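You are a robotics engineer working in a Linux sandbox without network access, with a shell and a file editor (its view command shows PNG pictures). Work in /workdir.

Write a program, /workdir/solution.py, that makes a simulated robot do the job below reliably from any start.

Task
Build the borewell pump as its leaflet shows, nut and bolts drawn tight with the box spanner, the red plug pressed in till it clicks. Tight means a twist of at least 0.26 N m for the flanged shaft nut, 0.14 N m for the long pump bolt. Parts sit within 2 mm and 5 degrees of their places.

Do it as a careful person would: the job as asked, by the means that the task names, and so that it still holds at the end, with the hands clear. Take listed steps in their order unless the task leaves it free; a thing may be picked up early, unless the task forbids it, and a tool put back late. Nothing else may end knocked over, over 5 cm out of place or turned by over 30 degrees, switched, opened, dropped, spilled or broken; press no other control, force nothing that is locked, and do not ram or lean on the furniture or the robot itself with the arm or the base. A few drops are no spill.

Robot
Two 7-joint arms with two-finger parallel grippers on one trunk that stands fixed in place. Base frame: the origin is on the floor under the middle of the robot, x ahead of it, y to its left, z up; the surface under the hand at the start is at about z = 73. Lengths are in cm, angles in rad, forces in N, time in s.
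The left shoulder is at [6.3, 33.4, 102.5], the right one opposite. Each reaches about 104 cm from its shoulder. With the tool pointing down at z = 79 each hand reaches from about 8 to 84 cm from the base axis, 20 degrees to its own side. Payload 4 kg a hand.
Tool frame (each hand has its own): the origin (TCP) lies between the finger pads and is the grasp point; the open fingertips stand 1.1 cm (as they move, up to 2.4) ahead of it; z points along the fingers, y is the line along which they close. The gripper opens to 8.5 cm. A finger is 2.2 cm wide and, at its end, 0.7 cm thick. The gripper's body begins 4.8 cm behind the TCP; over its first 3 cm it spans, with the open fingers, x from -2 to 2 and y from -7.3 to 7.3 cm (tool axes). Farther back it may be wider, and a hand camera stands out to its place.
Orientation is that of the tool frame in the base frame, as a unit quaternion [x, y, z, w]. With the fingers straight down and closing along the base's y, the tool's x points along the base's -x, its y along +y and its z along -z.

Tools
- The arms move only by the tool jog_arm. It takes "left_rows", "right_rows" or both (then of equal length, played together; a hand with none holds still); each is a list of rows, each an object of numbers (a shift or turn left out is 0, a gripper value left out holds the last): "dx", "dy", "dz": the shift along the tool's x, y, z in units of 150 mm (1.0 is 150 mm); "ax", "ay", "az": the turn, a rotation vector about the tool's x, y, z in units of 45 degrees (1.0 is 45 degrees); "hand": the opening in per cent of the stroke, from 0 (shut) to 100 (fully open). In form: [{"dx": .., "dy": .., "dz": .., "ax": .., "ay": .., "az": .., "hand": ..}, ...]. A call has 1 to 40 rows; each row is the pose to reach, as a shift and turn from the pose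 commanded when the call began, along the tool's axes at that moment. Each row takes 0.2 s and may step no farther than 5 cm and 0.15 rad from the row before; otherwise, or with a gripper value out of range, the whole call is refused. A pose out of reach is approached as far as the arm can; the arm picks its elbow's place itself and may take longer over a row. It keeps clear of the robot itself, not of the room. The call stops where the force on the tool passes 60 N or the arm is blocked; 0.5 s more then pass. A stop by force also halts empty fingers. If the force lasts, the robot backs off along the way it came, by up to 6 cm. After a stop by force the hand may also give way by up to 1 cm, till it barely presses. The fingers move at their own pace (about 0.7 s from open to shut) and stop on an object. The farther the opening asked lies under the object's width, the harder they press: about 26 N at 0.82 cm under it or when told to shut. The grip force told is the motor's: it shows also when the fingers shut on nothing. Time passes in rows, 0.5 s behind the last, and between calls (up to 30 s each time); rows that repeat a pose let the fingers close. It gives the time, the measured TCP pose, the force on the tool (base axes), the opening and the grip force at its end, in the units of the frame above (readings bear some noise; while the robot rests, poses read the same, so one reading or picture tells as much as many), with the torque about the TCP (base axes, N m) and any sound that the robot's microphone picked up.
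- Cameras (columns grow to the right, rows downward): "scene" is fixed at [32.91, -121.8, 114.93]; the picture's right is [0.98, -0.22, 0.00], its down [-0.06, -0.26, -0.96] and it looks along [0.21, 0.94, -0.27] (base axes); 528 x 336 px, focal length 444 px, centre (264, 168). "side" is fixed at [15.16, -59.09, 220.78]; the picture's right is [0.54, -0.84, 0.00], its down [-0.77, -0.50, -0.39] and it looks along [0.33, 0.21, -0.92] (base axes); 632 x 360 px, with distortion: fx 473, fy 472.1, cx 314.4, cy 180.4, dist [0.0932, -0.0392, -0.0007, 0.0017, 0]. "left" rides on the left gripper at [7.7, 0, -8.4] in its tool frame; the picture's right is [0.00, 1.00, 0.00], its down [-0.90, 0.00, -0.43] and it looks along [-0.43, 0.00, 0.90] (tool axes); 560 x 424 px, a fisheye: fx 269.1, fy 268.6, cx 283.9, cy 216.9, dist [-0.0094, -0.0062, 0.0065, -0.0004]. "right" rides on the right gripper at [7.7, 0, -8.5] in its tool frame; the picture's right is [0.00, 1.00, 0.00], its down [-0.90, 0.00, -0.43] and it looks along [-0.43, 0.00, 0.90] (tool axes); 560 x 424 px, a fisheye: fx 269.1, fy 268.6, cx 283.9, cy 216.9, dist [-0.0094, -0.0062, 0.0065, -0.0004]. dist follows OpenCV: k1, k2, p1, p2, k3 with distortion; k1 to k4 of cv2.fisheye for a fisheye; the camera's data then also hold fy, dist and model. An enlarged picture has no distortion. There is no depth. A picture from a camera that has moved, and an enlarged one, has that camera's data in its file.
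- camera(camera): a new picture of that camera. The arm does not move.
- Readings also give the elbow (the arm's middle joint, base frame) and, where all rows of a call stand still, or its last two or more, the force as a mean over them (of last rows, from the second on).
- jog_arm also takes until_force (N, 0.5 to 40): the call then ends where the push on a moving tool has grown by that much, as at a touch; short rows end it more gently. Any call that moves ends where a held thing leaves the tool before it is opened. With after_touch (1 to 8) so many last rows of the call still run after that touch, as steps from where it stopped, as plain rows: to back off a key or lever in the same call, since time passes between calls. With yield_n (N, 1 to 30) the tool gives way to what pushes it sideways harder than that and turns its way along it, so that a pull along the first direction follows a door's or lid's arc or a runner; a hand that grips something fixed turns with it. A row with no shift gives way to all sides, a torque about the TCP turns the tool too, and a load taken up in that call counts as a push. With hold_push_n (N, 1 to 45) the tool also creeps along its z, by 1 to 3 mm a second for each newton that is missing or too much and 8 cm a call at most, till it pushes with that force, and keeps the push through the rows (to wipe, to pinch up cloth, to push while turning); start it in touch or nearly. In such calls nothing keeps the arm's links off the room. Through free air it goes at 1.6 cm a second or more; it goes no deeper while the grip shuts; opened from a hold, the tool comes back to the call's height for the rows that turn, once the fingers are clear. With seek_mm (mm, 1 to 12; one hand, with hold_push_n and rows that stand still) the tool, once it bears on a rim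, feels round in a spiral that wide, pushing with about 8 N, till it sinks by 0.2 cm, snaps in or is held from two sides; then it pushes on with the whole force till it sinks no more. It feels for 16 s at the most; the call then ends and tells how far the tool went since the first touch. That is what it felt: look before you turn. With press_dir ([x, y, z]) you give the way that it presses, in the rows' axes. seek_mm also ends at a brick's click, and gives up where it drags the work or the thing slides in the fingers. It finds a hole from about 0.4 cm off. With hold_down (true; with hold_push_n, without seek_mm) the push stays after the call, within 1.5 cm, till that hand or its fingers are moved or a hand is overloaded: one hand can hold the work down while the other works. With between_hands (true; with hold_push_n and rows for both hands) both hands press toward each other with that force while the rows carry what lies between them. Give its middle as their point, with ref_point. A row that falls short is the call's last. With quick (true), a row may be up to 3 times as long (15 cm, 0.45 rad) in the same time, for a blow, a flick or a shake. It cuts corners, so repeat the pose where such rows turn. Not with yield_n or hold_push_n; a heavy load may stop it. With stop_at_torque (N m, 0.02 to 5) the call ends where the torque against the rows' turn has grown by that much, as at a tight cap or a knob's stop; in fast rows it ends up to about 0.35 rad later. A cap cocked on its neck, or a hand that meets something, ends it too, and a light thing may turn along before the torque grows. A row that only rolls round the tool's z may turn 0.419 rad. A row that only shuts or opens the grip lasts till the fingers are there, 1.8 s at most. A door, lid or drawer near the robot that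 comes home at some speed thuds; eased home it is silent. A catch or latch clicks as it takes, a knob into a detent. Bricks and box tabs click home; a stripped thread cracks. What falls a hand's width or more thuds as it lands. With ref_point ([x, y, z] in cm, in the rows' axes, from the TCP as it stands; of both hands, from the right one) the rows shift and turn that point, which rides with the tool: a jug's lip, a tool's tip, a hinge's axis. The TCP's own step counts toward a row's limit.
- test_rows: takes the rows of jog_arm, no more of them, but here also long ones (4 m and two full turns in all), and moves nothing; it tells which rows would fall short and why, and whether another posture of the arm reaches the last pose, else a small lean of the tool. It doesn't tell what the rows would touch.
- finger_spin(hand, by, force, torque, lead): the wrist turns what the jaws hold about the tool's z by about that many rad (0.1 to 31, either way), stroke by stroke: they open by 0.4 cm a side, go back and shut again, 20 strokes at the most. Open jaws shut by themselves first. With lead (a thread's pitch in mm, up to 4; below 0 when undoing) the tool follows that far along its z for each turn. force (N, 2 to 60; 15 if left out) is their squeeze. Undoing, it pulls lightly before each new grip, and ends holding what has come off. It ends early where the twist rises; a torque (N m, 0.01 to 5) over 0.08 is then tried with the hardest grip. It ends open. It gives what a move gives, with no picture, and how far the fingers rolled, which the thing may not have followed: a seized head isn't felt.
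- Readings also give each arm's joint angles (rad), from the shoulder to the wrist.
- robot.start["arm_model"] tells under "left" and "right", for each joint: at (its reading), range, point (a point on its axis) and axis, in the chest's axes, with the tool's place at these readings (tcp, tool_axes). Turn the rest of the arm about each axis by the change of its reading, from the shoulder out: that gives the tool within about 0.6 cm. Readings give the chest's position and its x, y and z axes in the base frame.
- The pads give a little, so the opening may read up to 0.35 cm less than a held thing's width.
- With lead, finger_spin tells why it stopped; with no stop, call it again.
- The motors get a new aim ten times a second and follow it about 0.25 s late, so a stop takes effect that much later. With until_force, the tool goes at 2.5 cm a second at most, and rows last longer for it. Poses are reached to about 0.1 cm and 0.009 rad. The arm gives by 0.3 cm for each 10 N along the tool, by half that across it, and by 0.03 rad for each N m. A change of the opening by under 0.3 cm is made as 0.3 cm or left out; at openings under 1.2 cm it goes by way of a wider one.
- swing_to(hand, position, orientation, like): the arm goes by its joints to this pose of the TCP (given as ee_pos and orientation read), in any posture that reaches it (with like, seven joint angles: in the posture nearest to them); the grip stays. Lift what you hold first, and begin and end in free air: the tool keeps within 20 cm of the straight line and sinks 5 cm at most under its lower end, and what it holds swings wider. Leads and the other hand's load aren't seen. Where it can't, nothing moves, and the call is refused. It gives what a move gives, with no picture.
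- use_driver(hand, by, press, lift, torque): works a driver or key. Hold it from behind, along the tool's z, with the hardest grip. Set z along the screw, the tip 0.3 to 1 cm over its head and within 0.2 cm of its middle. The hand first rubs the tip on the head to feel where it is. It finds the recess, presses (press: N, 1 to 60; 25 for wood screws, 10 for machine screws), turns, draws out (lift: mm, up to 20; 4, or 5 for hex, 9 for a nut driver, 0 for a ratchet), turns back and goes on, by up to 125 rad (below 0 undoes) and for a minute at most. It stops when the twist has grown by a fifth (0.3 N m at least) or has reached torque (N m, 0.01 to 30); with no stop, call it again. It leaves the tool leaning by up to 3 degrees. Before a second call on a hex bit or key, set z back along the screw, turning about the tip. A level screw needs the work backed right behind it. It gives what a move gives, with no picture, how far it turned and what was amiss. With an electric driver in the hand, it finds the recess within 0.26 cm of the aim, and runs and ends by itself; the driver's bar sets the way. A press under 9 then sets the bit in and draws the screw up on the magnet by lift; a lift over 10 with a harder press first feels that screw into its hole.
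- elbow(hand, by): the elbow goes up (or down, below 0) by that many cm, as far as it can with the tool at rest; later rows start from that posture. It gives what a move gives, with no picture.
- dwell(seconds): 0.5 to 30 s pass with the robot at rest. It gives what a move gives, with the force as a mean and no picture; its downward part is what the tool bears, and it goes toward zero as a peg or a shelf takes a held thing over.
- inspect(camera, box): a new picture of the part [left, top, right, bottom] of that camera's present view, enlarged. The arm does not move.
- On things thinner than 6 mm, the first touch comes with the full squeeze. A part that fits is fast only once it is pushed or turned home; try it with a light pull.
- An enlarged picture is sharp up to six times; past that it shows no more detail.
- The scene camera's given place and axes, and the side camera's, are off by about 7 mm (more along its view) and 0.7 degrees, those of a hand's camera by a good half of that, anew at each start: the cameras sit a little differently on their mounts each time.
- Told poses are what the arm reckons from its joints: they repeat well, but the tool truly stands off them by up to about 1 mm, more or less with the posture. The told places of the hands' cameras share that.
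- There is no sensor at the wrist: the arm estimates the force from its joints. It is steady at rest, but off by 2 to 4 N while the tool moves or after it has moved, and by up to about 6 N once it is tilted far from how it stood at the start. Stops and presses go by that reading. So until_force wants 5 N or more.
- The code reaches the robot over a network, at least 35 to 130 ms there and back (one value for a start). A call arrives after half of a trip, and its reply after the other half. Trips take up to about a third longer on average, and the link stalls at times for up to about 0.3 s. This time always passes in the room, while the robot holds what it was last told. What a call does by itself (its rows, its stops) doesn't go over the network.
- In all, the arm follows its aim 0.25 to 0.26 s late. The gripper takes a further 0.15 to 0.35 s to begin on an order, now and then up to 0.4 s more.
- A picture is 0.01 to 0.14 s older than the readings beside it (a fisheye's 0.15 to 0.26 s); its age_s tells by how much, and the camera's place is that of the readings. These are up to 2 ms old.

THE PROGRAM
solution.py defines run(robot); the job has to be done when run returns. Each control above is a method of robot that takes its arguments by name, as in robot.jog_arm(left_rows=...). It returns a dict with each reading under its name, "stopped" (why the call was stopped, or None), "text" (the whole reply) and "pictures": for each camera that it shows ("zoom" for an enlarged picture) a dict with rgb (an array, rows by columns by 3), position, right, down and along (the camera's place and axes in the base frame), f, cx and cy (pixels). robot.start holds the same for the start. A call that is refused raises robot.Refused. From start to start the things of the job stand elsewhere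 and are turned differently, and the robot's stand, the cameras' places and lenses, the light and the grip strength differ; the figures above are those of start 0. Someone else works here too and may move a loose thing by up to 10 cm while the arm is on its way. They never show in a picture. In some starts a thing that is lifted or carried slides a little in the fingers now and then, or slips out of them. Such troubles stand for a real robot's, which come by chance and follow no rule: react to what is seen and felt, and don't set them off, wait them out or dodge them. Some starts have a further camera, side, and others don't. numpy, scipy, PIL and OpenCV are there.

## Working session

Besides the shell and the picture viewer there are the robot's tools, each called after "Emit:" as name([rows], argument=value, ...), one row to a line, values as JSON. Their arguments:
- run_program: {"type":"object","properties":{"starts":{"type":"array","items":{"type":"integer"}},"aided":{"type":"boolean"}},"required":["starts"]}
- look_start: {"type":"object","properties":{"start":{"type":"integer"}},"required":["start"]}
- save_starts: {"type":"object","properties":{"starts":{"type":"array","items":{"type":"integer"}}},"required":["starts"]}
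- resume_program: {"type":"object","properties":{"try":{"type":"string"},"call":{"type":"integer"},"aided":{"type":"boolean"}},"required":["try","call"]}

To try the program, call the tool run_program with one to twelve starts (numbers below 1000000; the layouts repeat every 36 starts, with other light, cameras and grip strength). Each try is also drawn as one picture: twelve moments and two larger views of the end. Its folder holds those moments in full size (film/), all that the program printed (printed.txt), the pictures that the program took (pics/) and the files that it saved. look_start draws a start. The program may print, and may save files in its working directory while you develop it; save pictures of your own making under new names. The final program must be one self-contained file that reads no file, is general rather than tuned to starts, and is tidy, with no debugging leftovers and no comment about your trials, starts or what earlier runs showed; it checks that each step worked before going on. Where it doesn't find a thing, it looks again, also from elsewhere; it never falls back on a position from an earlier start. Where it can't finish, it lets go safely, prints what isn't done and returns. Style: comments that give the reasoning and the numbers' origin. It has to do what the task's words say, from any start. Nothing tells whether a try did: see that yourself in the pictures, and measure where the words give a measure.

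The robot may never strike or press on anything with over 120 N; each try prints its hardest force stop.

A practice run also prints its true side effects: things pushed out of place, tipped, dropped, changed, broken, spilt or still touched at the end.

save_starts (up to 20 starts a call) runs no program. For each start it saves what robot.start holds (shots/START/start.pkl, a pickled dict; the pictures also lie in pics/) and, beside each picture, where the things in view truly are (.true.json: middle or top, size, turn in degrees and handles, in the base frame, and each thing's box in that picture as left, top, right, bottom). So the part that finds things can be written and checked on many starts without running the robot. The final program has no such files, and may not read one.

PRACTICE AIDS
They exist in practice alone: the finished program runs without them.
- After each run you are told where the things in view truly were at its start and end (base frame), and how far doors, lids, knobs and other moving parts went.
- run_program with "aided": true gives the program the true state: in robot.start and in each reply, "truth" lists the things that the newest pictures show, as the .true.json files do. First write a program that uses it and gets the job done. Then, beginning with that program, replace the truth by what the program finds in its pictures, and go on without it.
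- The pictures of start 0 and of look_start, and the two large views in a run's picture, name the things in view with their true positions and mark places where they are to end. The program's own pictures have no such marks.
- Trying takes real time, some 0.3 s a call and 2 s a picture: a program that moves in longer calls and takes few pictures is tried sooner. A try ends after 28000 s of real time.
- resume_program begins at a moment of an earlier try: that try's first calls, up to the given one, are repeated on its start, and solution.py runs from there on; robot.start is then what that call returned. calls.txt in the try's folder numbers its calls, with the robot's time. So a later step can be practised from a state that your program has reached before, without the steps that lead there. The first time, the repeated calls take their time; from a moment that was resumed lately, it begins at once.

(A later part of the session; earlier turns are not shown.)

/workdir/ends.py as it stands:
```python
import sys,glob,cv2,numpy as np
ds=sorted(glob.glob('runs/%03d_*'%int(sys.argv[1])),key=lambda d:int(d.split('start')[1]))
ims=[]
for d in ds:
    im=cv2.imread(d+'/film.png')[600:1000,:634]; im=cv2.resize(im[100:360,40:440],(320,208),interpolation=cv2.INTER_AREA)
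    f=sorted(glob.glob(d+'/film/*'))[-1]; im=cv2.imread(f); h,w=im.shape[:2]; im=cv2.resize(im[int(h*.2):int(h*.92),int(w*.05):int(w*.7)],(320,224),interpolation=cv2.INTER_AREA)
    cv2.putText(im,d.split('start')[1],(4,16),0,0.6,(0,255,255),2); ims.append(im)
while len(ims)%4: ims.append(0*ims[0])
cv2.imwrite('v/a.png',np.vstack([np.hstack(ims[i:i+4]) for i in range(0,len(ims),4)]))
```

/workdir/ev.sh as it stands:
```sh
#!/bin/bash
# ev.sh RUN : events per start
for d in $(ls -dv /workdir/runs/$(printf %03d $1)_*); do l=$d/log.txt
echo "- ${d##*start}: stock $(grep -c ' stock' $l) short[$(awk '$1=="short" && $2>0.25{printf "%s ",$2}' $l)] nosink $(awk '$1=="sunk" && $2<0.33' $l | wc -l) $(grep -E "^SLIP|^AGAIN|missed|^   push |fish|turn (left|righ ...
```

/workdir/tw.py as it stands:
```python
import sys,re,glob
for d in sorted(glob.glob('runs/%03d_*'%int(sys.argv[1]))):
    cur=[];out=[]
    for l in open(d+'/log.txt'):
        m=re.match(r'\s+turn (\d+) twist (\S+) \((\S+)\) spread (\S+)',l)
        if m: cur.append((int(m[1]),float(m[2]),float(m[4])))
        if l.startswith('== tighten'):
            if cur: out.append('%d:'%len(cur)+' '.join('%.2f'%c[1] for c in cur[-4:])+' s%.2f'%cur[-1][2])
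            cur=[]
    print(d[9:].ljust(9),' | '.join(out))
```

Emit:
run_program(starts=[52,55,60,61,72,73,74,75,76,77,78,79])

```text
start 52: the program ran to its end; ended at 2206 s after 867 calls; force stops 0; side effects: none; picture: runs/069_start52/film.png
truly, at the start (base frame, cm): fibre thrust washer middle [63.7, -3.8, 74.7], turned -90.0 degrees; black stage impeller middle [68.9, -29.8, 74.0], turned 49.0 degrees; cream diffuser bowl middle [42.3, -18.7, 74.2], turned -169.0 degrees; black stage impeller middle [79.1, 10.3, 74.0], turned -11.0 degrees; cream diffuser bowl middle [33.0, -31.2, 74.2], turned 121.0 degrees; black stage impeller middle [54.8, -11.4, 74.0], turned 132.0 degrees; cream diffuser bowl middle [71.5, -19.7, 74.2], turned 108.0 degrees; black stage impeller middle [59.2, 14.3, 74.0], turned -173.0 degrees; cream diffuser bowl middle [72.5, -50.7, 74.2], turned 145.0 degrees; bronze shaft sleeve middle [48.8, -9.8, 73.6], turned -140.0 degrees; grey valve body middle [66.7, -38.7, 74.9], turned -150.0 degrees; blue valve poppet middle [55.6, 21.2, 74.3], turned 20.0 degrees; brass discharge head middle [51.7, -37.9, 75.1], turned 46.0 degrees; flanged shaft nut middle [63.7, -8.5, 74.7], turned -90.0 degrees; long pump bolt middle [71.8, 4.5, 81.7], turned -90.0 degrees; long pump bolt middle [72.2, 0.4, 81.7], turned -90.0 degrees
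truly, at the end (base frame, cm): fibre thrust washer middle [57.5, -25.0, 77.4], turned -81.0 degrees; black stage impeller middle [57.5, -25.0, 80.6], turned 88.0 degrees; cream diffuser bowl middle [57.5, -25.0, 80.8], turned 176.0 degrees; black stage impeller middle [57.5, -25.0, 84.6], turned -95.0 degrees; cream diffuser bowl middle [57.5, -25.0, 78.8], turned 129.0 degrees; black stage impeller middle [57.5, -25.0, 78.6], turned 89.0 degrees; cream diffuser bowl middle [57.5, -25.0, 82.8], turned 123.0 degrees; black stage impeller middle [57.5, -25.0, 82.6], turned 147.0 degrees; cream diffuser bowl middle [57.5, -25.0, 84.8], turned 170.0 degrees; bronze shaft sleeve middle [57.5, -25.0, 86.2], turned -168.0 degrees; grey valve body middle [57.5, -25.0, 87.5], turned -135.0 degrees; blue valve poppet middle [57.5, -25.0, 89.6], turned -18.0 degrees; brass discharge head middle [57.5, -25.0, 91.1], turned 90.0 degrees; flanged shaft nut middle [57.5, -25.0, 87.3], turned -122.0 degrees; long pump bolt middle [57.5, -29.0, 84.2], turned -168.0 degrees; long pump bolt middle [57.5, -21.0, 84.2], turned 175.0 degrees
The pump is built.

start 55: the program ran to its end; ended at 1701 s after 633 calls; force stops 0; side effects: none; picture: runs/069_start55/film.png
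truly, at the start (base frame, cm): fibre thrust washer middle [63.7, -3.8, 74.7], turned -90.0 degrees; black stage impeller middle [37.9, -30.2, 74.0], turned 75.0 degrees; cream diffuser bowl middle [50.1, -34.8, 74.2], turned -153.0 degrees; black stage impeller middle [61.2, 7.6, 74.0], turned 66.0 degrees; cream diffuser bowl middle [37.0, -56.1, 74.2], turned -100.0 degrees; black stage impeller middle [56.1, -12.1, 74.0], turned -91.0 degrees; cream diffuser bowl middle [68.2, -25.9, 74.2], turned 158.0 degrees; black stage impeller middle [69.8, -17.2, 74.0], turned 164.0 degrees; cream diffuser bowl middle [58.2, -45.5, 74.2], turned 60.0 degrees; bronze shaft sleeve middle [45.0, -7.3, 73.6], turned 32.0 degrees; grey valve body middle [68.8, -35.8, 74.9], turned -98.0 degrees; blue valve poppet middle [44.3, -16.4, 74.3], turned -80.0 degrees; brass discharge head middle [73.4, -56.4, 75.1], turned 6.0 degrees; flanged shaft nut middle [63.7, -8.5, 74.7], turned -90.0 degrees; long pump bolt middle [71.8, 4.5, 81.7], turned -90.0 degrees; long pump bolt middle [72.2, 0.4, 81.7], turned -90.0 degrees
truly, at the end (base frame, cm): fibre thrust washer middle [57.5, -25.0, 77.4], turned -80.0 degrees; black stage impeller middle [57.5, -25.0, 78.6], turned 93.0 degrees; cream diffuser bowl middle [57.5, -25.0, 80.8], turned -143.0 degrees; black stage impeller middle [57.5, -25.0, 84.6], turned 29.0 degrees; cream diffuser bowl middle [57.5, -25.0, 78.8], turned -55.0 degrees; black stage impeller middle [57.5, -25.0, 80.6], turned -91.0 degrees; cream diffuser bowl middle [57.5, -25.0, 84.8], turned 129.0 degrees; black stage impeller middle [57.5, -25.0, 82.6], turned 149.0 degrees; cream diffuser bowl middle [57.5, -25.0, 82.8], turned 84.0 degrees; bronze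 shaft sleeve middle [57.6, -25.0, 86.2], turned 5.0 degrees; grey valve body middle [57.5, -25.0, 87.5], turned -88.0 degrees; blue valve poppet middle [57.5, -25.0, 89.6], turned -96.0 degrees; brass discharge head middle [57.5, -25.0, 91.1], turned 90.0 degrees; flanged shaft nut middle [57.5, -25.0, 87.3], turned -110.0 degrees; long pump bolt middle [57.5, -29.0, 84.2], turned -174.0 degrees; long pump bolt middle [57.5, -21.0, 84.2], turned 171.0 degrees
The pump is built.

start 60: the program ran to its end; ended at 1933 s after 756 calls; force stops 0; side effects: none; picture: runs/069_start60/film.png
truly, at the start (base frame, cm): fibre thrust washer middle [63.7, -3.8, 74.7], turned -90.0 degrees; black stage impeller middle [41.7, -17.7, 74.0], turned -7.0 degrees; cream diffuser bowl middle [68.7, -32.9, 74.2], turned 130.0 degrees; black stage impeller middle [49.3, -32.3, 74.0], turned -139.0 degrees; cream diffuser bowl middle [41.4, -43.9, 74.2], turned 15.0 degrees; black stage impeller middle [52.0, 18.1, 74.0], turned -35.0 degrees; cream diffuser bowl middle [68.8, -19.8, 74.2], turned -148.0 degrees; black stage impeller middle [50.2, 5.1, 74.0], turned -17.0 degrees; cream diffuser bowl middle [49.0, -53.7, 74.2], turned 73.0 degrees; bronze shaft sleeve middle [41.3, -32.3, 73.6], turned 176.0 degrees; grey valve body middle [58.6, -34.6, 74.9], turned -138.0 degrees; blue valve poppet middle [50.9, -2.1, 74.3], turned 39.0 degrees; brass discharge head middle [58.6, -50.7, 75.1], turned -89.0 degrees; flanged shaft nut middle [63.7, -8.6, 74.7], turned -93.0 degrees; long pump bolt middle [71.8, 4.5, 81.7], turned -90.0 degrees; long pump bolt middle [72.2, 0.4, 81.7], turned -90.0 degrees
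truly, at the end (base frame, cm): fibre thrust washer middle [57.5, -25.0, 77.4], turned -80.0 degrees; black stage impeller middle [57.5, -25.0, 78.6], turned -30.0 degrees; cream diffuser bowl middle [57.5, -25.0, 82.8], turned 152.0 degrees; black stage impeller middle [57.5, -25.0, 80.6], turned -154.0 degrees; cream diffuser bowl middle [57.5, -24.9, 78.8], turned 40.0 degrees; black stage impeller middle [57.5, -25.0, 84.6], turned -91.0 degrees; cream diffuser bowl middle [57.5, -25.0, 84.8], turned -142.0 degrees; black stage impeller middle [57.5, -25.0, 82.6], turned -95.0 degrees; cream diffuser bowl middle [57.5, -25.0, 80.8], turned 108.0 degrees; bronze shaft sleeve middle [57.5, -25.0, 86.2], turned -122.0 degrees; grey valve body middle [57.5, -25.0, 87.5], turned -148.0 degrees; blue valve poppet middle [57.5, -24.9, 89.6], turned 14.0 degrees; brass discharge head middle [57.5, -25.0, 91.1], turned -90.0 degrees; flanged shaft nut middle [57.5, -25.0, 87.3], turned -132.0 degrees; long pump bolt middle [57.5, -29.0, 84.2], turned 164.0 degrees; long pump bolt middle [57.5, -21.0, 84.2], turned 131.0 degrees
The pump is built.

start 61: the program ran to its end; ended at 1719 s after 644 calls; force stops 0; side effects: none; picture: runs/069_start61/film.png
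truly, at the start (base frame, cm): fibre thrust washer middle [68.7, -8.8, 74.7], turned -90.0 degrees; black stage impeller middle [57.8, -4.0, 74.0], turned 148.0 degrees; cream diffuser bowl middle [48.4, -23.6, 74.2], turned -82.0 degrees; black stage impeller middle [58.0, -15.2, 74.0], turned 12.0 degrees; cream diffuser bowl middle [49.5, -32.1, 74.2], turned 7.0 degrees; black stage impeller middle [59.0, 12.0, 74.0], turned 152.0 degrees; cream diffuser bowl middle [52.9, -59.5, 74.2], turned -94.0 degrees; black stage impeller middle [71.7, -18.5, 74.0], turned -14.0 degrees; cream diffuser bowl middle [68.9, -61.1, 74.2], turned 132.0 degrees; bronze shaft sleeve middle [42.0, -14.6, 73.6], turned 51.0 degrees; grey valve body middle [73.0, -27.4, 74.9], turned -40.0 degrees; blue valve poppet middle [45.6, -4.6, 74.3], turned -79.0 degrees; brass discharge head middle [63.8, -46.3, 75.1], turned -110.0 degrees; flanged shaft nut middle [68.7, -13.5, 74.7], turned -90.0 degrees; long pump bolt middle [76.8, -0.5, 81.7], turned -90.0 degrees; long pump bolt middle [77.2, -4.6, 81.7], turned -90.0 degrees
truly, at the end (base frame, cm): fibre thrust washer middle [62.5, -30.0, 77.4], turned -85.0 degrees; black stage impeller middle [62.5, -30.0, 80.6], turned 147.0 degrees; cream diffuser bowl middle [62.5, -30.0, 78.8], turned -102.0 degrees; black stage impeller middle [62.5, -30.0, 78.6], turned -32.0 degrees; cream diffuser bowl middle [62.5, -30.0, 80.8], turned 7.0 degrees; black stage impeller middle [62.5, -30.0, 84.6], turned 88.0 degrees; cream diffuser bowl middle [62.5, -30.0, 82.8], turned -65.0 degrees; black stage impeller middle [62.5, -30.0, 82.6], turned -32.0 degrees; cream diffuser bowl middle [62.5, -30.0, 84.8], turned 157.0 degrees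; bronze shaft sleeve middle [62.5, -30.0, 86.2], turned 24.0 degrees; grey valve body middle [62.5, -30.0, 87.5], turned -70.0 degrees; blue valve poppet middle [62.5, -30.0, 89.6], turned -113.0 degrees; brass discharge head middle [62.5, -30.0, 91.1], turned -90.0 degrees; flanged shaft nut middle [62.5, -30.0, 87.3], turned -119.0 degrees; long pump bolt middle [62.5, -34.0, 84.2], turned 174.0 degrees; long pump bolt middle [62.5, -26.0, 84.2], turned 138.0 degrees
The pump is built.

start 72: the program ran to its end; ended at 1918 s after 738 calls; force stops 0; side effects: none; picture: runs/069_start72/film.png
truly, at the start (base frame, cm): fibre thrust washer middle [63.7, -3.8, 74.7], turned -90.0 degrees; black stage impeller middle [40.2, -0.5, 74.0], turned -94.0 degrees; cream diffuser bowl middle [57.6, -49.4, 74.2], turned 7.0 degrees; black stage impeller middle [38.3, -24.7, 74.0], turned 118.0 degrees; cream diffuser bowl middle [39.7, -43.2, 74.2], turned 95.0 degrees; black stage impeller middle [42.0, -15.7, 74.0], turned 62.0 degrees; cream diffuser bowl middle [49.1, -42.6, 74.2], turned 105.0 degrees; black stage impeller middle [47.3, -4.3, 74.0], turned -80.0 degrees; cream diffuser bowl middle [74.3, -61.6, 74.2], turned 61.0 degrees; bronze shaft sleeve middle [79.2, 6.7, 73.6], turned 149.0 degrees; grey valve body middle [70.8, -27.1, 74.9], turned 45.0 degrees; blue valve poppet middle [53.1, 9.6, 74.3], turned 50.0 degrees; brass discharge head middle [67.9, -44.1, 75.1], turned 58.0 degrees; flanged shaft nut middle [63.7, -8.5, 74.7], turned -90.0 degrees; long pump bolt middle [71.8, 4.5, 81.7], turned -90.0 degrees; long pump bolt middle [72.2, 0.4, 81.7], turned -90.0 degrees
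truly, at the end (base frame, cm): fibre thrust washer middle [57.5, -25.0, 77.4], turned -83.0 degrees; black stage impeller middle [57.5, -25.0, 82.6], turned -152.0 degrees; cream diffuser bowl middle [57.4, -25.0, 82.8], turned 31.0 degrees; black stage impeller middle [57.5, -25.0, 78.6], turned 91.0 degrees; cream diffuser bowl middle [57.5, -25.0, 78.8], turned 119.0 degrees; black stage impeller middle [57.5, -25.0, 80.6], turned 24.0 degrees; cream diffuser bowl middle [57.5, -25.0, 80.8], turned 135.0 degrees; black stage impeller middle [57.5, -25.0, 84.6], turned -92.0 degrees; cream diffuser bowl middle [57.4, -25.0, 84.8], turned 91.0 degrees; bronze shaft sleeve middle [57.5, -25.0, 86.2], turned 73.0 degrees; grey valve body middle [57.5, -25.0, 87.5], turned 51.0 degrees; blue valve poppet middle [57.5, -25.0, 89.6], turned 15.0 degrees; brass discharge head middle [57.5, -25.0, 91.1], turned 90.0 degrees; flanged shaft nut middle [57.5, -25.0, 87.3], turned -118.0 degrees; long pump bolt middle [57.5, -29.0, 84.2], turned 163.0 degrees; long pump bolt middle [57.5, -21.0, 84.2], turned 141.0 degrees
The pump is built.

start 73: the program ran to its end; ended at 1739 s after 636 calls; force stops 0; side effects: none; picture: runs/069_start73/film.png
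truly, at the start (base frame, cm): fibre thrust washer middle [63.7, -3.8, 74.7], turned -90.0 degrees; black stage impeller middle [62.4, 17.0, 74.0], turned -159.0 degrees; cream diffuser bowl middle [27.4, -40.9, 74.2], turned 4.0 degrees; black stage impeller middle [43.0, -9.8, 74.0], turned -70.0 degrees; cream diffuser bowl middle [49.0, -43.1, 74.2], turned 106.0 degrees; black stage impeller middle [76.7, 13.9, 74.0], turned 173.0 degrees; cream diffuser bowl middle [50.0, -59.3, 74.2], turned 94.0 degrees; black stage impeller middle [71.7, -16.6, 74.0], turned -166.0 degrees; cream diffuser bowl middle [36.2, -22.0, 74.2], turned 8.0 degrees; bronze shaft sleeve middle [51.9, -6.9, 73.6], turned 97.0 degrees; grey valve body middle [64.0, -52.4, 74.9], turned 87.0 degrees; blue valve poppet middle [64.4, 7.4, 74.3], turned -5.0 degrees; brass discharge head middle [80.3, -55.9, 75.1], turned -167.0 degrees; flanged shaft nut middle [63.7, -8.5, 74.7], turned -90.0 degrees; long pump bolt middle [71.8, 4.5, 81.7], turned -90.0 degrees; long pump bolt middle [72.2, 0.4, 81.7], turned -90.0 degrees
truly, at the end (base frame, cm): fibre thrust washer middle [57.4, -25.0, 77.4], turned -82.0 degrees; black stage impeller middle [57.5, -25.0, 82.6], turned 144.0 degrees; cream diffuser bowl middle [57.5, -25.0, 78.8], turned 4.0 degrees; black stage impeller middle [57.5, -25.0, 78.6], turned -91.0 degrees; cream diffuser bowl middle [57.5, -25.0, 82.8], turned 127.0 degrees; black stage impeller middle [57.5, -25.0, 84.6], turned -94.0 degrees; cream diffuser bowl middle [57.5, -25.0, 84.8], turned 135.0 degrees; black stage impeller middle [57.5, -25.0, 80.6], turned -149.0 degrees; cream diffuser bowl middle [57.5, -25.0, 80.8], turned -2.0 degrees; bronze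 shaft sleeve middle [57.5, -25.0, 86.2], turned 67.0 degrees; grey valve body middle [57.4, -25.0, 87.5], turned 113.0 degrees; blue valve poppet middle [57.5, -24.9, 89.6], turned -9.0 degrees; brass discharge head middle [57.5, -25.0, 91.1], turned -90.0 degrees; flanged shaft nut middle [57.5, -25.0, 87.3], turned -127.0 degrees; long pump bolt middle [57.5, -29.0, 84.2], turned -177.0 degrees; long pump bolt middle [57.5, -21.0, 84.2], turned -82.0 degrees
The pump is built.

start 74: the program ran to its end; ended at 2177 s after 818 calls; force stops 0; side effects: none; picture: runs/069_start74/film.png
truly, at the start (base frame, cm): fibre thrust washer middle [63.7, -3.8, 74.7], turned -90.0 degrees; black stage impeller middle [57.6, 9.5, 74.0], turned 60.0 degrees; cream diffuser bowl middle [42.5, -41.7, 74.2], turned 17.0 degrees; black stage impeller middle [40.9, -12.5, 74.0], turned -172.0 degrees; cream diffuser bowl middle [39.6, -59.2, 74.2], turned 112.0 degrees; black stage impeller middle [71.8, -21.4, 74.0], turned 130.0 degrees; cream diffuser bowl middle [47.4, -22.6, 74.2], turned -100.0 degrees; black stage impeller middle [49.6, -9.5, 74.0], turned -99.0 degrees; cream diffuser bowl middle [64.0, -37.4, 74.2], turned 87.0 degrees; bronze shaft sleeve middle [89.0, 3.1, 73.6], turned 133.0 degrees; grey valve body middle [53.6, -39.9, 74.9], turned 72.0 degrees; blue valve poppet middle [47.0, 13.7, 74.3], turned 34.0 degrees; brass discharge head middle [47.9, -70.6, 75.1], turned -33.0 degrees; flanged shaft nut middle [63.7, -8.5, 74.7], turned -90.0 degrees; long pump bolt middle [71.8, 4.5, 81.7], turned -90.0 degrees; long pump bolt middle [72.2, 0.4, 81.7], turned -90.0 degrees
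truly, at the end (base frame, cm): fibre thrust washer middle [57.5, -24.9, 77.4], turned -81.0 degrees; black stage impeller middle [57.5, -25.0, 84.6], turned 28.0 degrees; cream diffuser bowl middle [57.5, -24.9, 78.8], turned 38.0 degrees; black stage impeller middle [57.5, -25.0, 78.6], turned 151.0 degrees; cream diffuser bowl middle [57.5, -25.0, 82.8], turned 157.0 degrees; black stage impeller middle [57.5, -25.0, 82.6], turned 148.0 degrees; cream diffuser bowl middle [57.5, -25.0, 80.8], turned -96.0 degrees; black stage impeller middle [57.5, -25.0, 80.6], turned -91.0 degrees; cream diffuser bowl middle [57.5, -25.0, 84.8], turned 102.0 degrees; bronze shaft sleeve middle [57.5, -25.0, 86.2], turned 96.0 degrees; grey valve body middle [57.5, -25.0, 87.5], turned 87.0 degrees; blue valve poppet middle [57.5, -24.9, 89.6], turned -8.0 degrees; brass discharge head middle [57.5, -25.0, 91.1], turned -90.0 degrees; flanged shaft nut middle [57.5, -25.0, 87.3], turned -128.0 degrees; long pump bolt middle [57.5, -29.0, 84.2], turned -157.0 degrees; long pump bolt middle [57.5, -21.0, 84.2], turned -175.0 degrees
The pump is built.

start 75: the program ran to its end; ended at 1810 s after 682 calls; force stops 0; side effects: none; picture: runs/069_start75/film.png
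truly, at the start (base frame, cm): fibre thrust washer middle [63.7, -8.8, 74.7], turned -90.0 degrees; black stage impeller middle [39.5, -33.9, 74.0], turned -161.0 degrees; cream diffuser bowl middle [33.8, -52.5, 74.2], turned 55.0 degrees; black stage impeller middle [45.3, 8.7, 74.0], turned -6.0 degrees; cream diffuser bowl middle [62.9, -46.7, 74.2], turned -102.0 degrees; black stage impeller middle [48.0, -25.3, 74.0], turned -23.0 degrees; cream diffuser bowl middle [42.9, -42.8, 74.2], turned -33.0 degrees; black stage impeller middle [53.3, -5.1, 74.0], turned 174.0 degrees; cream diffuser bowl middle [47.0, -65.4, 74.2], turned -49.0 degrees; bronze shaft sleeve middle [52.2, -15.2, 73.6], turned -99.0 degrees; grey valve body middle [70.0, -35.1, 74.9], turned -175.0 degrees; blue valve poppet middle [70.8, -24.1, 74.3], turned -152.0 degrees; brass discharge head middle [62.3, -72.6, 75.1], turned -27.0 degrees; flanged shaft nut middle [63.7, -13.5, 74.7], turned -90.0 degrees; long pump bolt middle [71.8, -0.5, 81.7], turned -90.0 degrees; long pump bolt middle [72.2, -4.6, 81.7], turned -90.0 degrees
truly, at the end (base frame, cm): fibre thrust washer middle [57.5, -30.0, 77.4], turned -84.0 degrees; black stage impeller middle [57.5, -30.0, 78.6], turned -152.0 degrees; cream diffuser bowl middle [57.5, -30.0, 80.8], turned 95.0 degrees; black stage impeller middle [57.5, -30.0, 84.6], turned -34.0 degrees; cream diffuser bowl middle [57.5, -30.0, 84.8], turned -67.0 degrees; black stage impeller middle [57.5, -30.0, 80.6], turned -33.0 degrees; cream diffuser bowl middle [57.5, -30.0, 78.8], turned -12.0 degrees; black stage impeller middle [57.5, -30.0, 82.6], turned 151.0 degrees; cream diffuser bowl middle [57.5, -30.0, 82.8], turned -10.0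 degrees; bronze shaft sleeve middle [57.5, -30.0, 86.2], turned -110.0 degrees; grey valve body middle [57.5, -30.0, 87.5], turned -169.0 degrees; blue valve poppet middle [57.5, -30.0, 89.6], turned -156.0 degrees; brass discharge head middle [57.5, -30.0, 91.1], turned 90.0 degrees; flanged shaft nut middle [57.5, -30.0, 87.3], turned -128.0 degrees; long pump bolt middle [57.5, -34.0, 84.2], turned -174.0 degrees; long pump bolt middle [57.5, -26.0, 84.2], turned 166.0 degrees
The pump is built.

start 76: the program ran to its end; ended at 1703 s after 659 calls; force stops 0; side effects: none; picture: runs/069_start76/film.png
truly, at the start (base frame, cm): fibre thrust washer middle [68.7, -8.8, 74.7], turned -90.0 degrees; black stage impeller middle [67.0, 3.2, 74.0], turned 8.0 degrees; cream diffuser bowl middle [47.4, -57.8, 74.2], turned 60.0 degrees; black stage impeller middle [58.7, 11.5, 74.0], turned 17.0 degrees; cream diffuser bowl middle [46.2, -74.6, 74.2], turned -132.0 degrees; black stage impeller middle [72.8, -40.4, 74.0], turned 0.0 degrees; cream diffuser bowl middle [44.2, -36.1, 74.2], turned 10.0 degrees; black stage impeller middle [51.3, -28.0, 74.0], turned 104.0 degrees; cream diffuser bowl middle [83.8, -61.2, 74.2], turned 82.0 degrees; bronze shaft sleeve middle [71.2, -20.0, 73.6], turned 14.0 degrees; grey valve body middle [51.2, -45.3, 74.9], turned -166.0 degrees; blue valve poppet middle [57.1, 1.0, 74.3], turned 69.0 degrees; brass discharge head middle [68.7, -61.7, 75.1], turned 88.0 degrees; flanged shaft nut middle [68.7, -13.5, 74.7], turned -90.0 degrees; long pump bolt middle [76.8, -0.5, 81.7], turned -90.0 degrees; long pump bolt middle [77.2, -4.6, 81.7], turned -90.0 degrees
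truly, at the end (base frame, cm): fibre thrust washer middle [62.5, -30.0, 77.4], turned -88.0 degrees; black stage impeller middle [62.5, -30.0, 84.6], turned -31.0 degrees; cream diffuser bowl middle [62.4, -30.0, 80.8], turned 96.0 degrees; black stage impeller middle [62.5, -30.0, 82.6], turned -33.0 degrees; cream diffuser bowl middle [62.4, -30.0, 82.8], turned -81.0 degrees; black stage impeller middle [62.5, -30.0, 80.6], turned 28.0 degrees; cream diffuser bowl middle [62.5, -30.0, 78.8], turned 14.0 degrees; black stage impeller middle [62.5, -30.0, 78.6], turned 89.0 degrees; cream diffuser bowl middle [62.5, -30.0, 84.8], turned 128.0 degrees; bronze shaft sleeve middle [62.5, -30.0, 86.2], turned -30.0 degrees; grey valve body middle [62.5, -30.0, 87.5], turned -145.0 degrees; blue valve poppet middle [62.5, -29.9, 89.6], turned 39.0 degrees; brass discharge head middle [62.5, -30.0, 91.1], turned 90.0 degrees; flanged shaft nut middle [62.5, -30.0, 87.3], turned -120.0 degrees; long pump bolt middle [62.5, -34.0, 84.2], turned 157.0 degrees; long pump bolt middle [62.5, -26.0, 84.2], turned 117.0 degrees
The pump is built.

start 77: the program ran to its end; ended at 1855 s after 680 calls; force stops 0; side effects: none; picture: runs/069_start77/film.png
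truly, at the start (base frame, cm): fibre thrust washer middle [63.7, -3.8, 74.7], turned -90.0 degrees; black stage impeller middle [50.6, -35.6, 74.0], turned 2.0 degrees; cream diffuser bowl middle [52.7, -6.8, 74.2], turned -50.0 degrees; black stage impeller middle [37.9, -24.9, 74.0], turned -93.0 degrees; cream diffuser bowl middle [32.4, -52.3, 74.2], turned -169.0 degrees; black stage impeller middle [73.4, -27.2, 74.0], turned 81.0 degrees; cream diffuser bowl middle [69.0, -15.8, 74.2], turned -98.0 degrees; black stage impeller middle [68.7, 14.0, 74.0], turned -31.0 degrees; cream diffuser bowl middle [52.5, -42.8, 74.2], turned 4.0 degrees; bronze shaft sleeve middle [56.9, 7.9, 73.6], turned 0.0 degrees; grey valve body middle [65.7, -33.3, 74.9], turned -176.0 degrees; blue valve poppet middle [54.5, 18.4, 74.3], turned -108.0 degrees; brass discharge head middle [77.0, -55.0, 75.1], turned 7.0 degrees; flanged shaft nut middle [63.9, -9.8, 74.4], turned -86.0 degrees; long pump bolt middle [71.8, 4.5, 81.7], turned -90.0 degrees; long pump bolt middle [72.2, 0.4, 81.7], turned -90.0 degrees
truly, at the end (base frame, cm): fibre thrust washer middle [57.5, -25.0, 77.4], turned -81.0 degrees; black stage impeller middle [57.5, -25.0, 80.6], turned -32.0 degrees; cream diffuser bowl middle [57.5, -25.0, 82.8], turned -70.0 degrees; black stage impeller middle [57.5, -25.0, 78.6], turned -90.0 degrees; cream diffuser bowl middle [57.5, -24.9, 78.8], turned -108.0 degrees; black stage impeller middle [57.5, -25.0, 82.6], turned 87.0 degrees; cream diffuser bowl middle [57.5, -25.0, 84.8], turned -103.0 degrees; black stage impeller middle [57.5, -25.0, 84.6], turned 26.0 degrees; cream diffuser bowl middle [57.5, -24.9, 80.8], turned 25.0 degrees; bronze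 shaft sleeve middle [57.5, -25.0, 86.2], turned -37.0 degrees; grey valve body middle [57.5, -25.0, 87.5], turned 164.0 degrees; blue valve poppet middle [57.5, -25.0, 89.6], turned -148.0 degrees; brass discharge head middle [57.5, -25.0, 91.1], turned 90.0 degrees; flanged shaft nut middle [57.5, -25.0, 87.3], turned -118.0 degrees; long pump bolt middle [57.5, -29.0, 84.2], turned 153.0 degrees; long pump bolt middle [57.5, -21.0, 84.2], turned 145.0 degrees
The pump is built.

start 78: the program ran to its end; ended at 1845 s after 710 calls; force stops 0; side effects: none; picture: runs/069_start78/film.png
truly, at the start (base frame, cm): fibre thrust washer middle [63.7, -3.8, 74.7], turned -90.0 degrees; black stage impeller middle [27.8, 7.5, 74.0], turned -58.0 degrees; cream diffuser bowl middle [41.7, -53.5, 74.2], turned -93.0 degrees; black stage impeller middle [44.0, 9.3, 74.0], turned -111.0 degrees; cream diffuser bowl middle [45.1, -31.6, 74.2], turned -76.0 degrees; black stage impeller middle [48.8, -13.5, 74.0], turned 147.0 degrees; cream diffuser bowl middle [55.0, -45.7, 74.2], turned -165.0 degrees; black stage impeller middle [73.5, -20.7, 74.0], turned -113.0 degrees; cream diffuser bowl middle [65.4, -47.8, 74.2], turned 53.0 degrees; bronze shaft sleeve middle [53.8, 1.9, 73.6], turned 59.0 degrees; grey valve body middle [30.2, -35.6, 74.9], turned -3.0 degrees; blue valve poppet middle [62.4, 13.8, 74.3], turned -52.0 degrees; brass discharge head middle [69.1, -62.8, 75.1], turned -118.0 degrees; flanged shaft nut middle [63.7, -8.5, 74.7], turned -90.0 degrees; long pump bolt middle [71.8, 4.5, 81.7], turned -90.0 degrees; long pump bolt middle [72.2, 0.4, 81.7], turned -90.0 degrees
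truly, at the end (base frame, cm): fibre thrust washer middle [57.5, -25.0, 77.4], turned -80.0 degrees; black stage impeller middle [57.5, -25.0, 78.6], turned -90.0 degrees; cream diffuser bowl middle [57.5, -25.0, 80.8], turned -77.0 degrees; black stage impeller middle [57.5, -25.0, 82.6], turned -154.0 degrees; cream diffuser bowl middle [57.5, -25.0, 78.8], turned -71.0 degrees; black stage impeller middle [57.5, -25.0, 80.6], turned 147.0 degrees; cream diffuser bowl middle [57.5, -25.0, 82.8], turned -139.0 degrees; black stage impeller middle [57.5, -25.0, 84.6], turned -93.0 degrees; cream diffuser bowl middle [57.5, -25.0, 84.8], turned 73.0 degrees; bronze shaft sleeve middle [57.5, -25.0, 86.2], turned 26.0 degrees; grey valve body middle [57.5, -25.0, 87.5], turned -18.0 degrees; blue valve poppet middle [57.5, -25.0, 89.6], turned -82.0 degrees; brass discharge head middle [57.5, -25.0, 91.1], turned -90.0 degrees; flanged shaft nut middle [57.5, -25.0, 87.3], turned -127.0 degrees; long pump bolt middle [57.5, -29.0, 84.2], turned -166.0 degrees; long pump bolt middle [57.5, -21.0, 84.2], turned 158.0 degrees
The pump is built.

start 79: the program ran to its end; ended at 1848 s after 708 calls; force stops 0; side effects: none; picture: runs/069_start79/film.png
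truly, at the start (base frame, cm): fibre thrust washer middle [63.7, -3.8, 74.7], turned -90.0 degrees; black stage impeller middle [64.7, 12.1, 74.0], turned 105.0 degrees; cream diffuser bowl middle [60.8, -40.7, 74.2], turned -102.0 degrees; black stage impeller middle [66.9, -17.1, 74.0], turned 158.0 degrees; cream diffuser bowl middle [70.9, -27.1, 74.2], turned 176.0 degrees; black stage impeller middle [51.8, -38.5, 74.0], turned 42.0 degrees; cream diffuser bowl middle [69.4, -40.6, 74.2], turned -176.0 degrees; black stage impeller middle [41.2, -29.0, 74.0], turned -38.0 degrees; cream diffuser bowl middle [51.0, -62.2, 74.2], turned 0.0 degrees; bronze shaft sleeve middle [46.5, -4.6, 73.6], turned 11.0 degrees; grey valve body middle [73.4, -61.7, 74.9], turned -15.0 degrees; blue valve poppet middle [41.8, 3.2, 74.3], turned 63.0 degrees; brass discharge head middle [49.5, -49.7, 75.1], turned -76.0 degrees; flanged shaft nut middle [63.6, -8.4, 74.7], turned -95.0 degrees; long pump bolt middle [71.8, 4.5, 81.7], turned -90.0 degrees; long pump bolt middle [72.2, 0.4, 81.7], turned -90.0 degrees
truly, at the end (base frame, cm): fibre thrust washer middle [57.5, -25.0, 77.4], turned -79.0 degrees; black stage impeller middle [57.5, -25.0, 84.6], turned 146.0 degrees; cream diffuser bowl middle [57.5, -25.0, 80.8], turned -77.0 degrees; black stage impeller middle [57.5, -25.0, 82.6], turned 149.0 degrees; cream diffuser bowl middle [57.5, -25.0, 84.8], turned -179.0 degrees; black stage impeller middle [57.5, -25.0, 80.6], turned 30.0 degrees; cream diffuser bowl middle [57.5, -25.0, 82.8], turned -162.0 degrees; black stage impeller middle [57.5, -25.0, 78.6], turned -29.0 degrees; cream diffuser bowl middle [57.5, -25.0, 78.8], turned 39.0 degrees;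 bronze shaft sleeve middle [57.5, -25.0, 86.2], turned -17.0 degrees; grey valve body middle [57.5, -25.0, 87.5], turned 16.0 degrees; blue valve poppet middle [57.5, -25.0, 89.6], turned 28.0 degrees; brass discharge head middle [57.5, -25.0, 91.1], turned -90.0 degrees; flanged shaft nut middle [57.5, -25.0, 87.3], turned -123.0 degrees; long pump bolt middle [57.5, -29.0, 84.2], turned 180.0 degrees; long pump bolt middle [57.5, -21.0, 84.2], turned 157.0 degrees
The pump is built.
```

```bash
cd /workdir; ./ev.sh 69 | cut -c1-300; python3 tw.py 69 | cut -c1-200; python3 ends.py 69
```

```text
- 52: stock 5 short[] nosink 0 SLIP bowl; missed 3.6 ; turn left impeller 0 -> 0;SLIP impeller;
- 55: stock 1 short[2.68 ] nosink 0 
- 60: stock 3 short[] nosink 0  missed 3.61 ;SLIP sleeve;
- 61: stock 1 short[2.64 ] nosink 0 
- 72: stock 2 short[] nosink 0  missed 3.6 ; turn left sleeve 0 -> 0;
- 73: stock 1 short[] nosink 0 
- 74: stock 3 short[2.71 2.65 ] nosink 0  turn left sleeve 16 -> 1; missed 0.93 ; turn left sleeve 0 -> 0;SLIP sleeve; push left sleeve ; turn right sleeve 91 -> 0;SLIP spanner;
- 75: stock 2 short[2.66 2.68 ] nosink 0  missed 7.45 ;SLIP bolt;
- 76: stock 1 short[] nosink 0 
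- 77: stock 2 short[2.65 ] nosink 0 
- 78: stock 2 short[2.70 ] nosink 0 SLIP bowl;SLIP nut;
- 79: stock 2 short[2.60 2.71 2.59 ] nosink 0  missed 4.88 ;
start52   9:0.44 0.46 0.62 0.74 s0.24 | 7:0.18 0.17 0.29 0.51 s0.07 | 19:0.48 0.50 0.46 0.63 s0.07
start55   7:0.42 0.53 0.76 0.77 s0.08 | 8:0.15 0.31 0.41 0.58 s0.08 | 18:0.33 0.57 0.65 0.68 s0.08
start60   10:1.01 1.16 1.00 1.16 s0.07 | 13:0.42 0.59 0.78 0.88 s0.12 | 22:0.87 0.90 0.71 1.04 s0.07
start61   8:0.42 0.50 0.64 0.82 s0.12 | 8:0.48 0.56 0.51 0.66 s0.08 | 22:0.55 0.73 0.65 0.71 s0.08
start72   8:0.40 0.51 0.72 0.79 s0.07 | 9:0.44 0.57 0.77 0.72 s0.07 | 28:0.74 0.98 0.89 1.01 s0.07
start73   10:0.62 0.62 0.62 0.71 s0.24 | 9:0.60 0.82 0.84 0.84 s0.06 | 22:0.35 0.72 0.46 0.72 s0.06
start74   10:0.41 0.51 0.59 0.73 s0.08 | 4:0.17 0.30 0.38 0.49 s0.05 | 20:0.47 0.47 0.54 0.66 s0.05
start75   9:0.57 0.71 0.86 0.91 s0.07 | 9:0.59 0.63 0.59 0.83 s0.07 | 21:0.64 0.67 0.69 0.80 s0.07
start76   8:0.77 0.74 0.89 1.15 s0.08 | 13:1.07 0.05 0.79 0.80 s0.08 | 25:0.63 0.74 0.87 1.01 s0.08
start77   8:0.46 0.83 0.89 1.06 s0.06 | 12:0.80 0.88 1.10 1.14 s0.06 | 26:1.00 1.00 1.07 1.16 s0.11
start78   10:0.47 0.53 0.62 0.68 s0.23 | 9:0.61 0.75 0.86 0.89 s0.08 | 21:0.67 0.79 0.89 0.92 s0.08
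start79   9:0.69 0.56 0.61 0.84 s0.07 | 10:0.44 0.49 0.59 0.82 s0.13 | 19:0.54 0.71 0.86 0.99 s0.07
```

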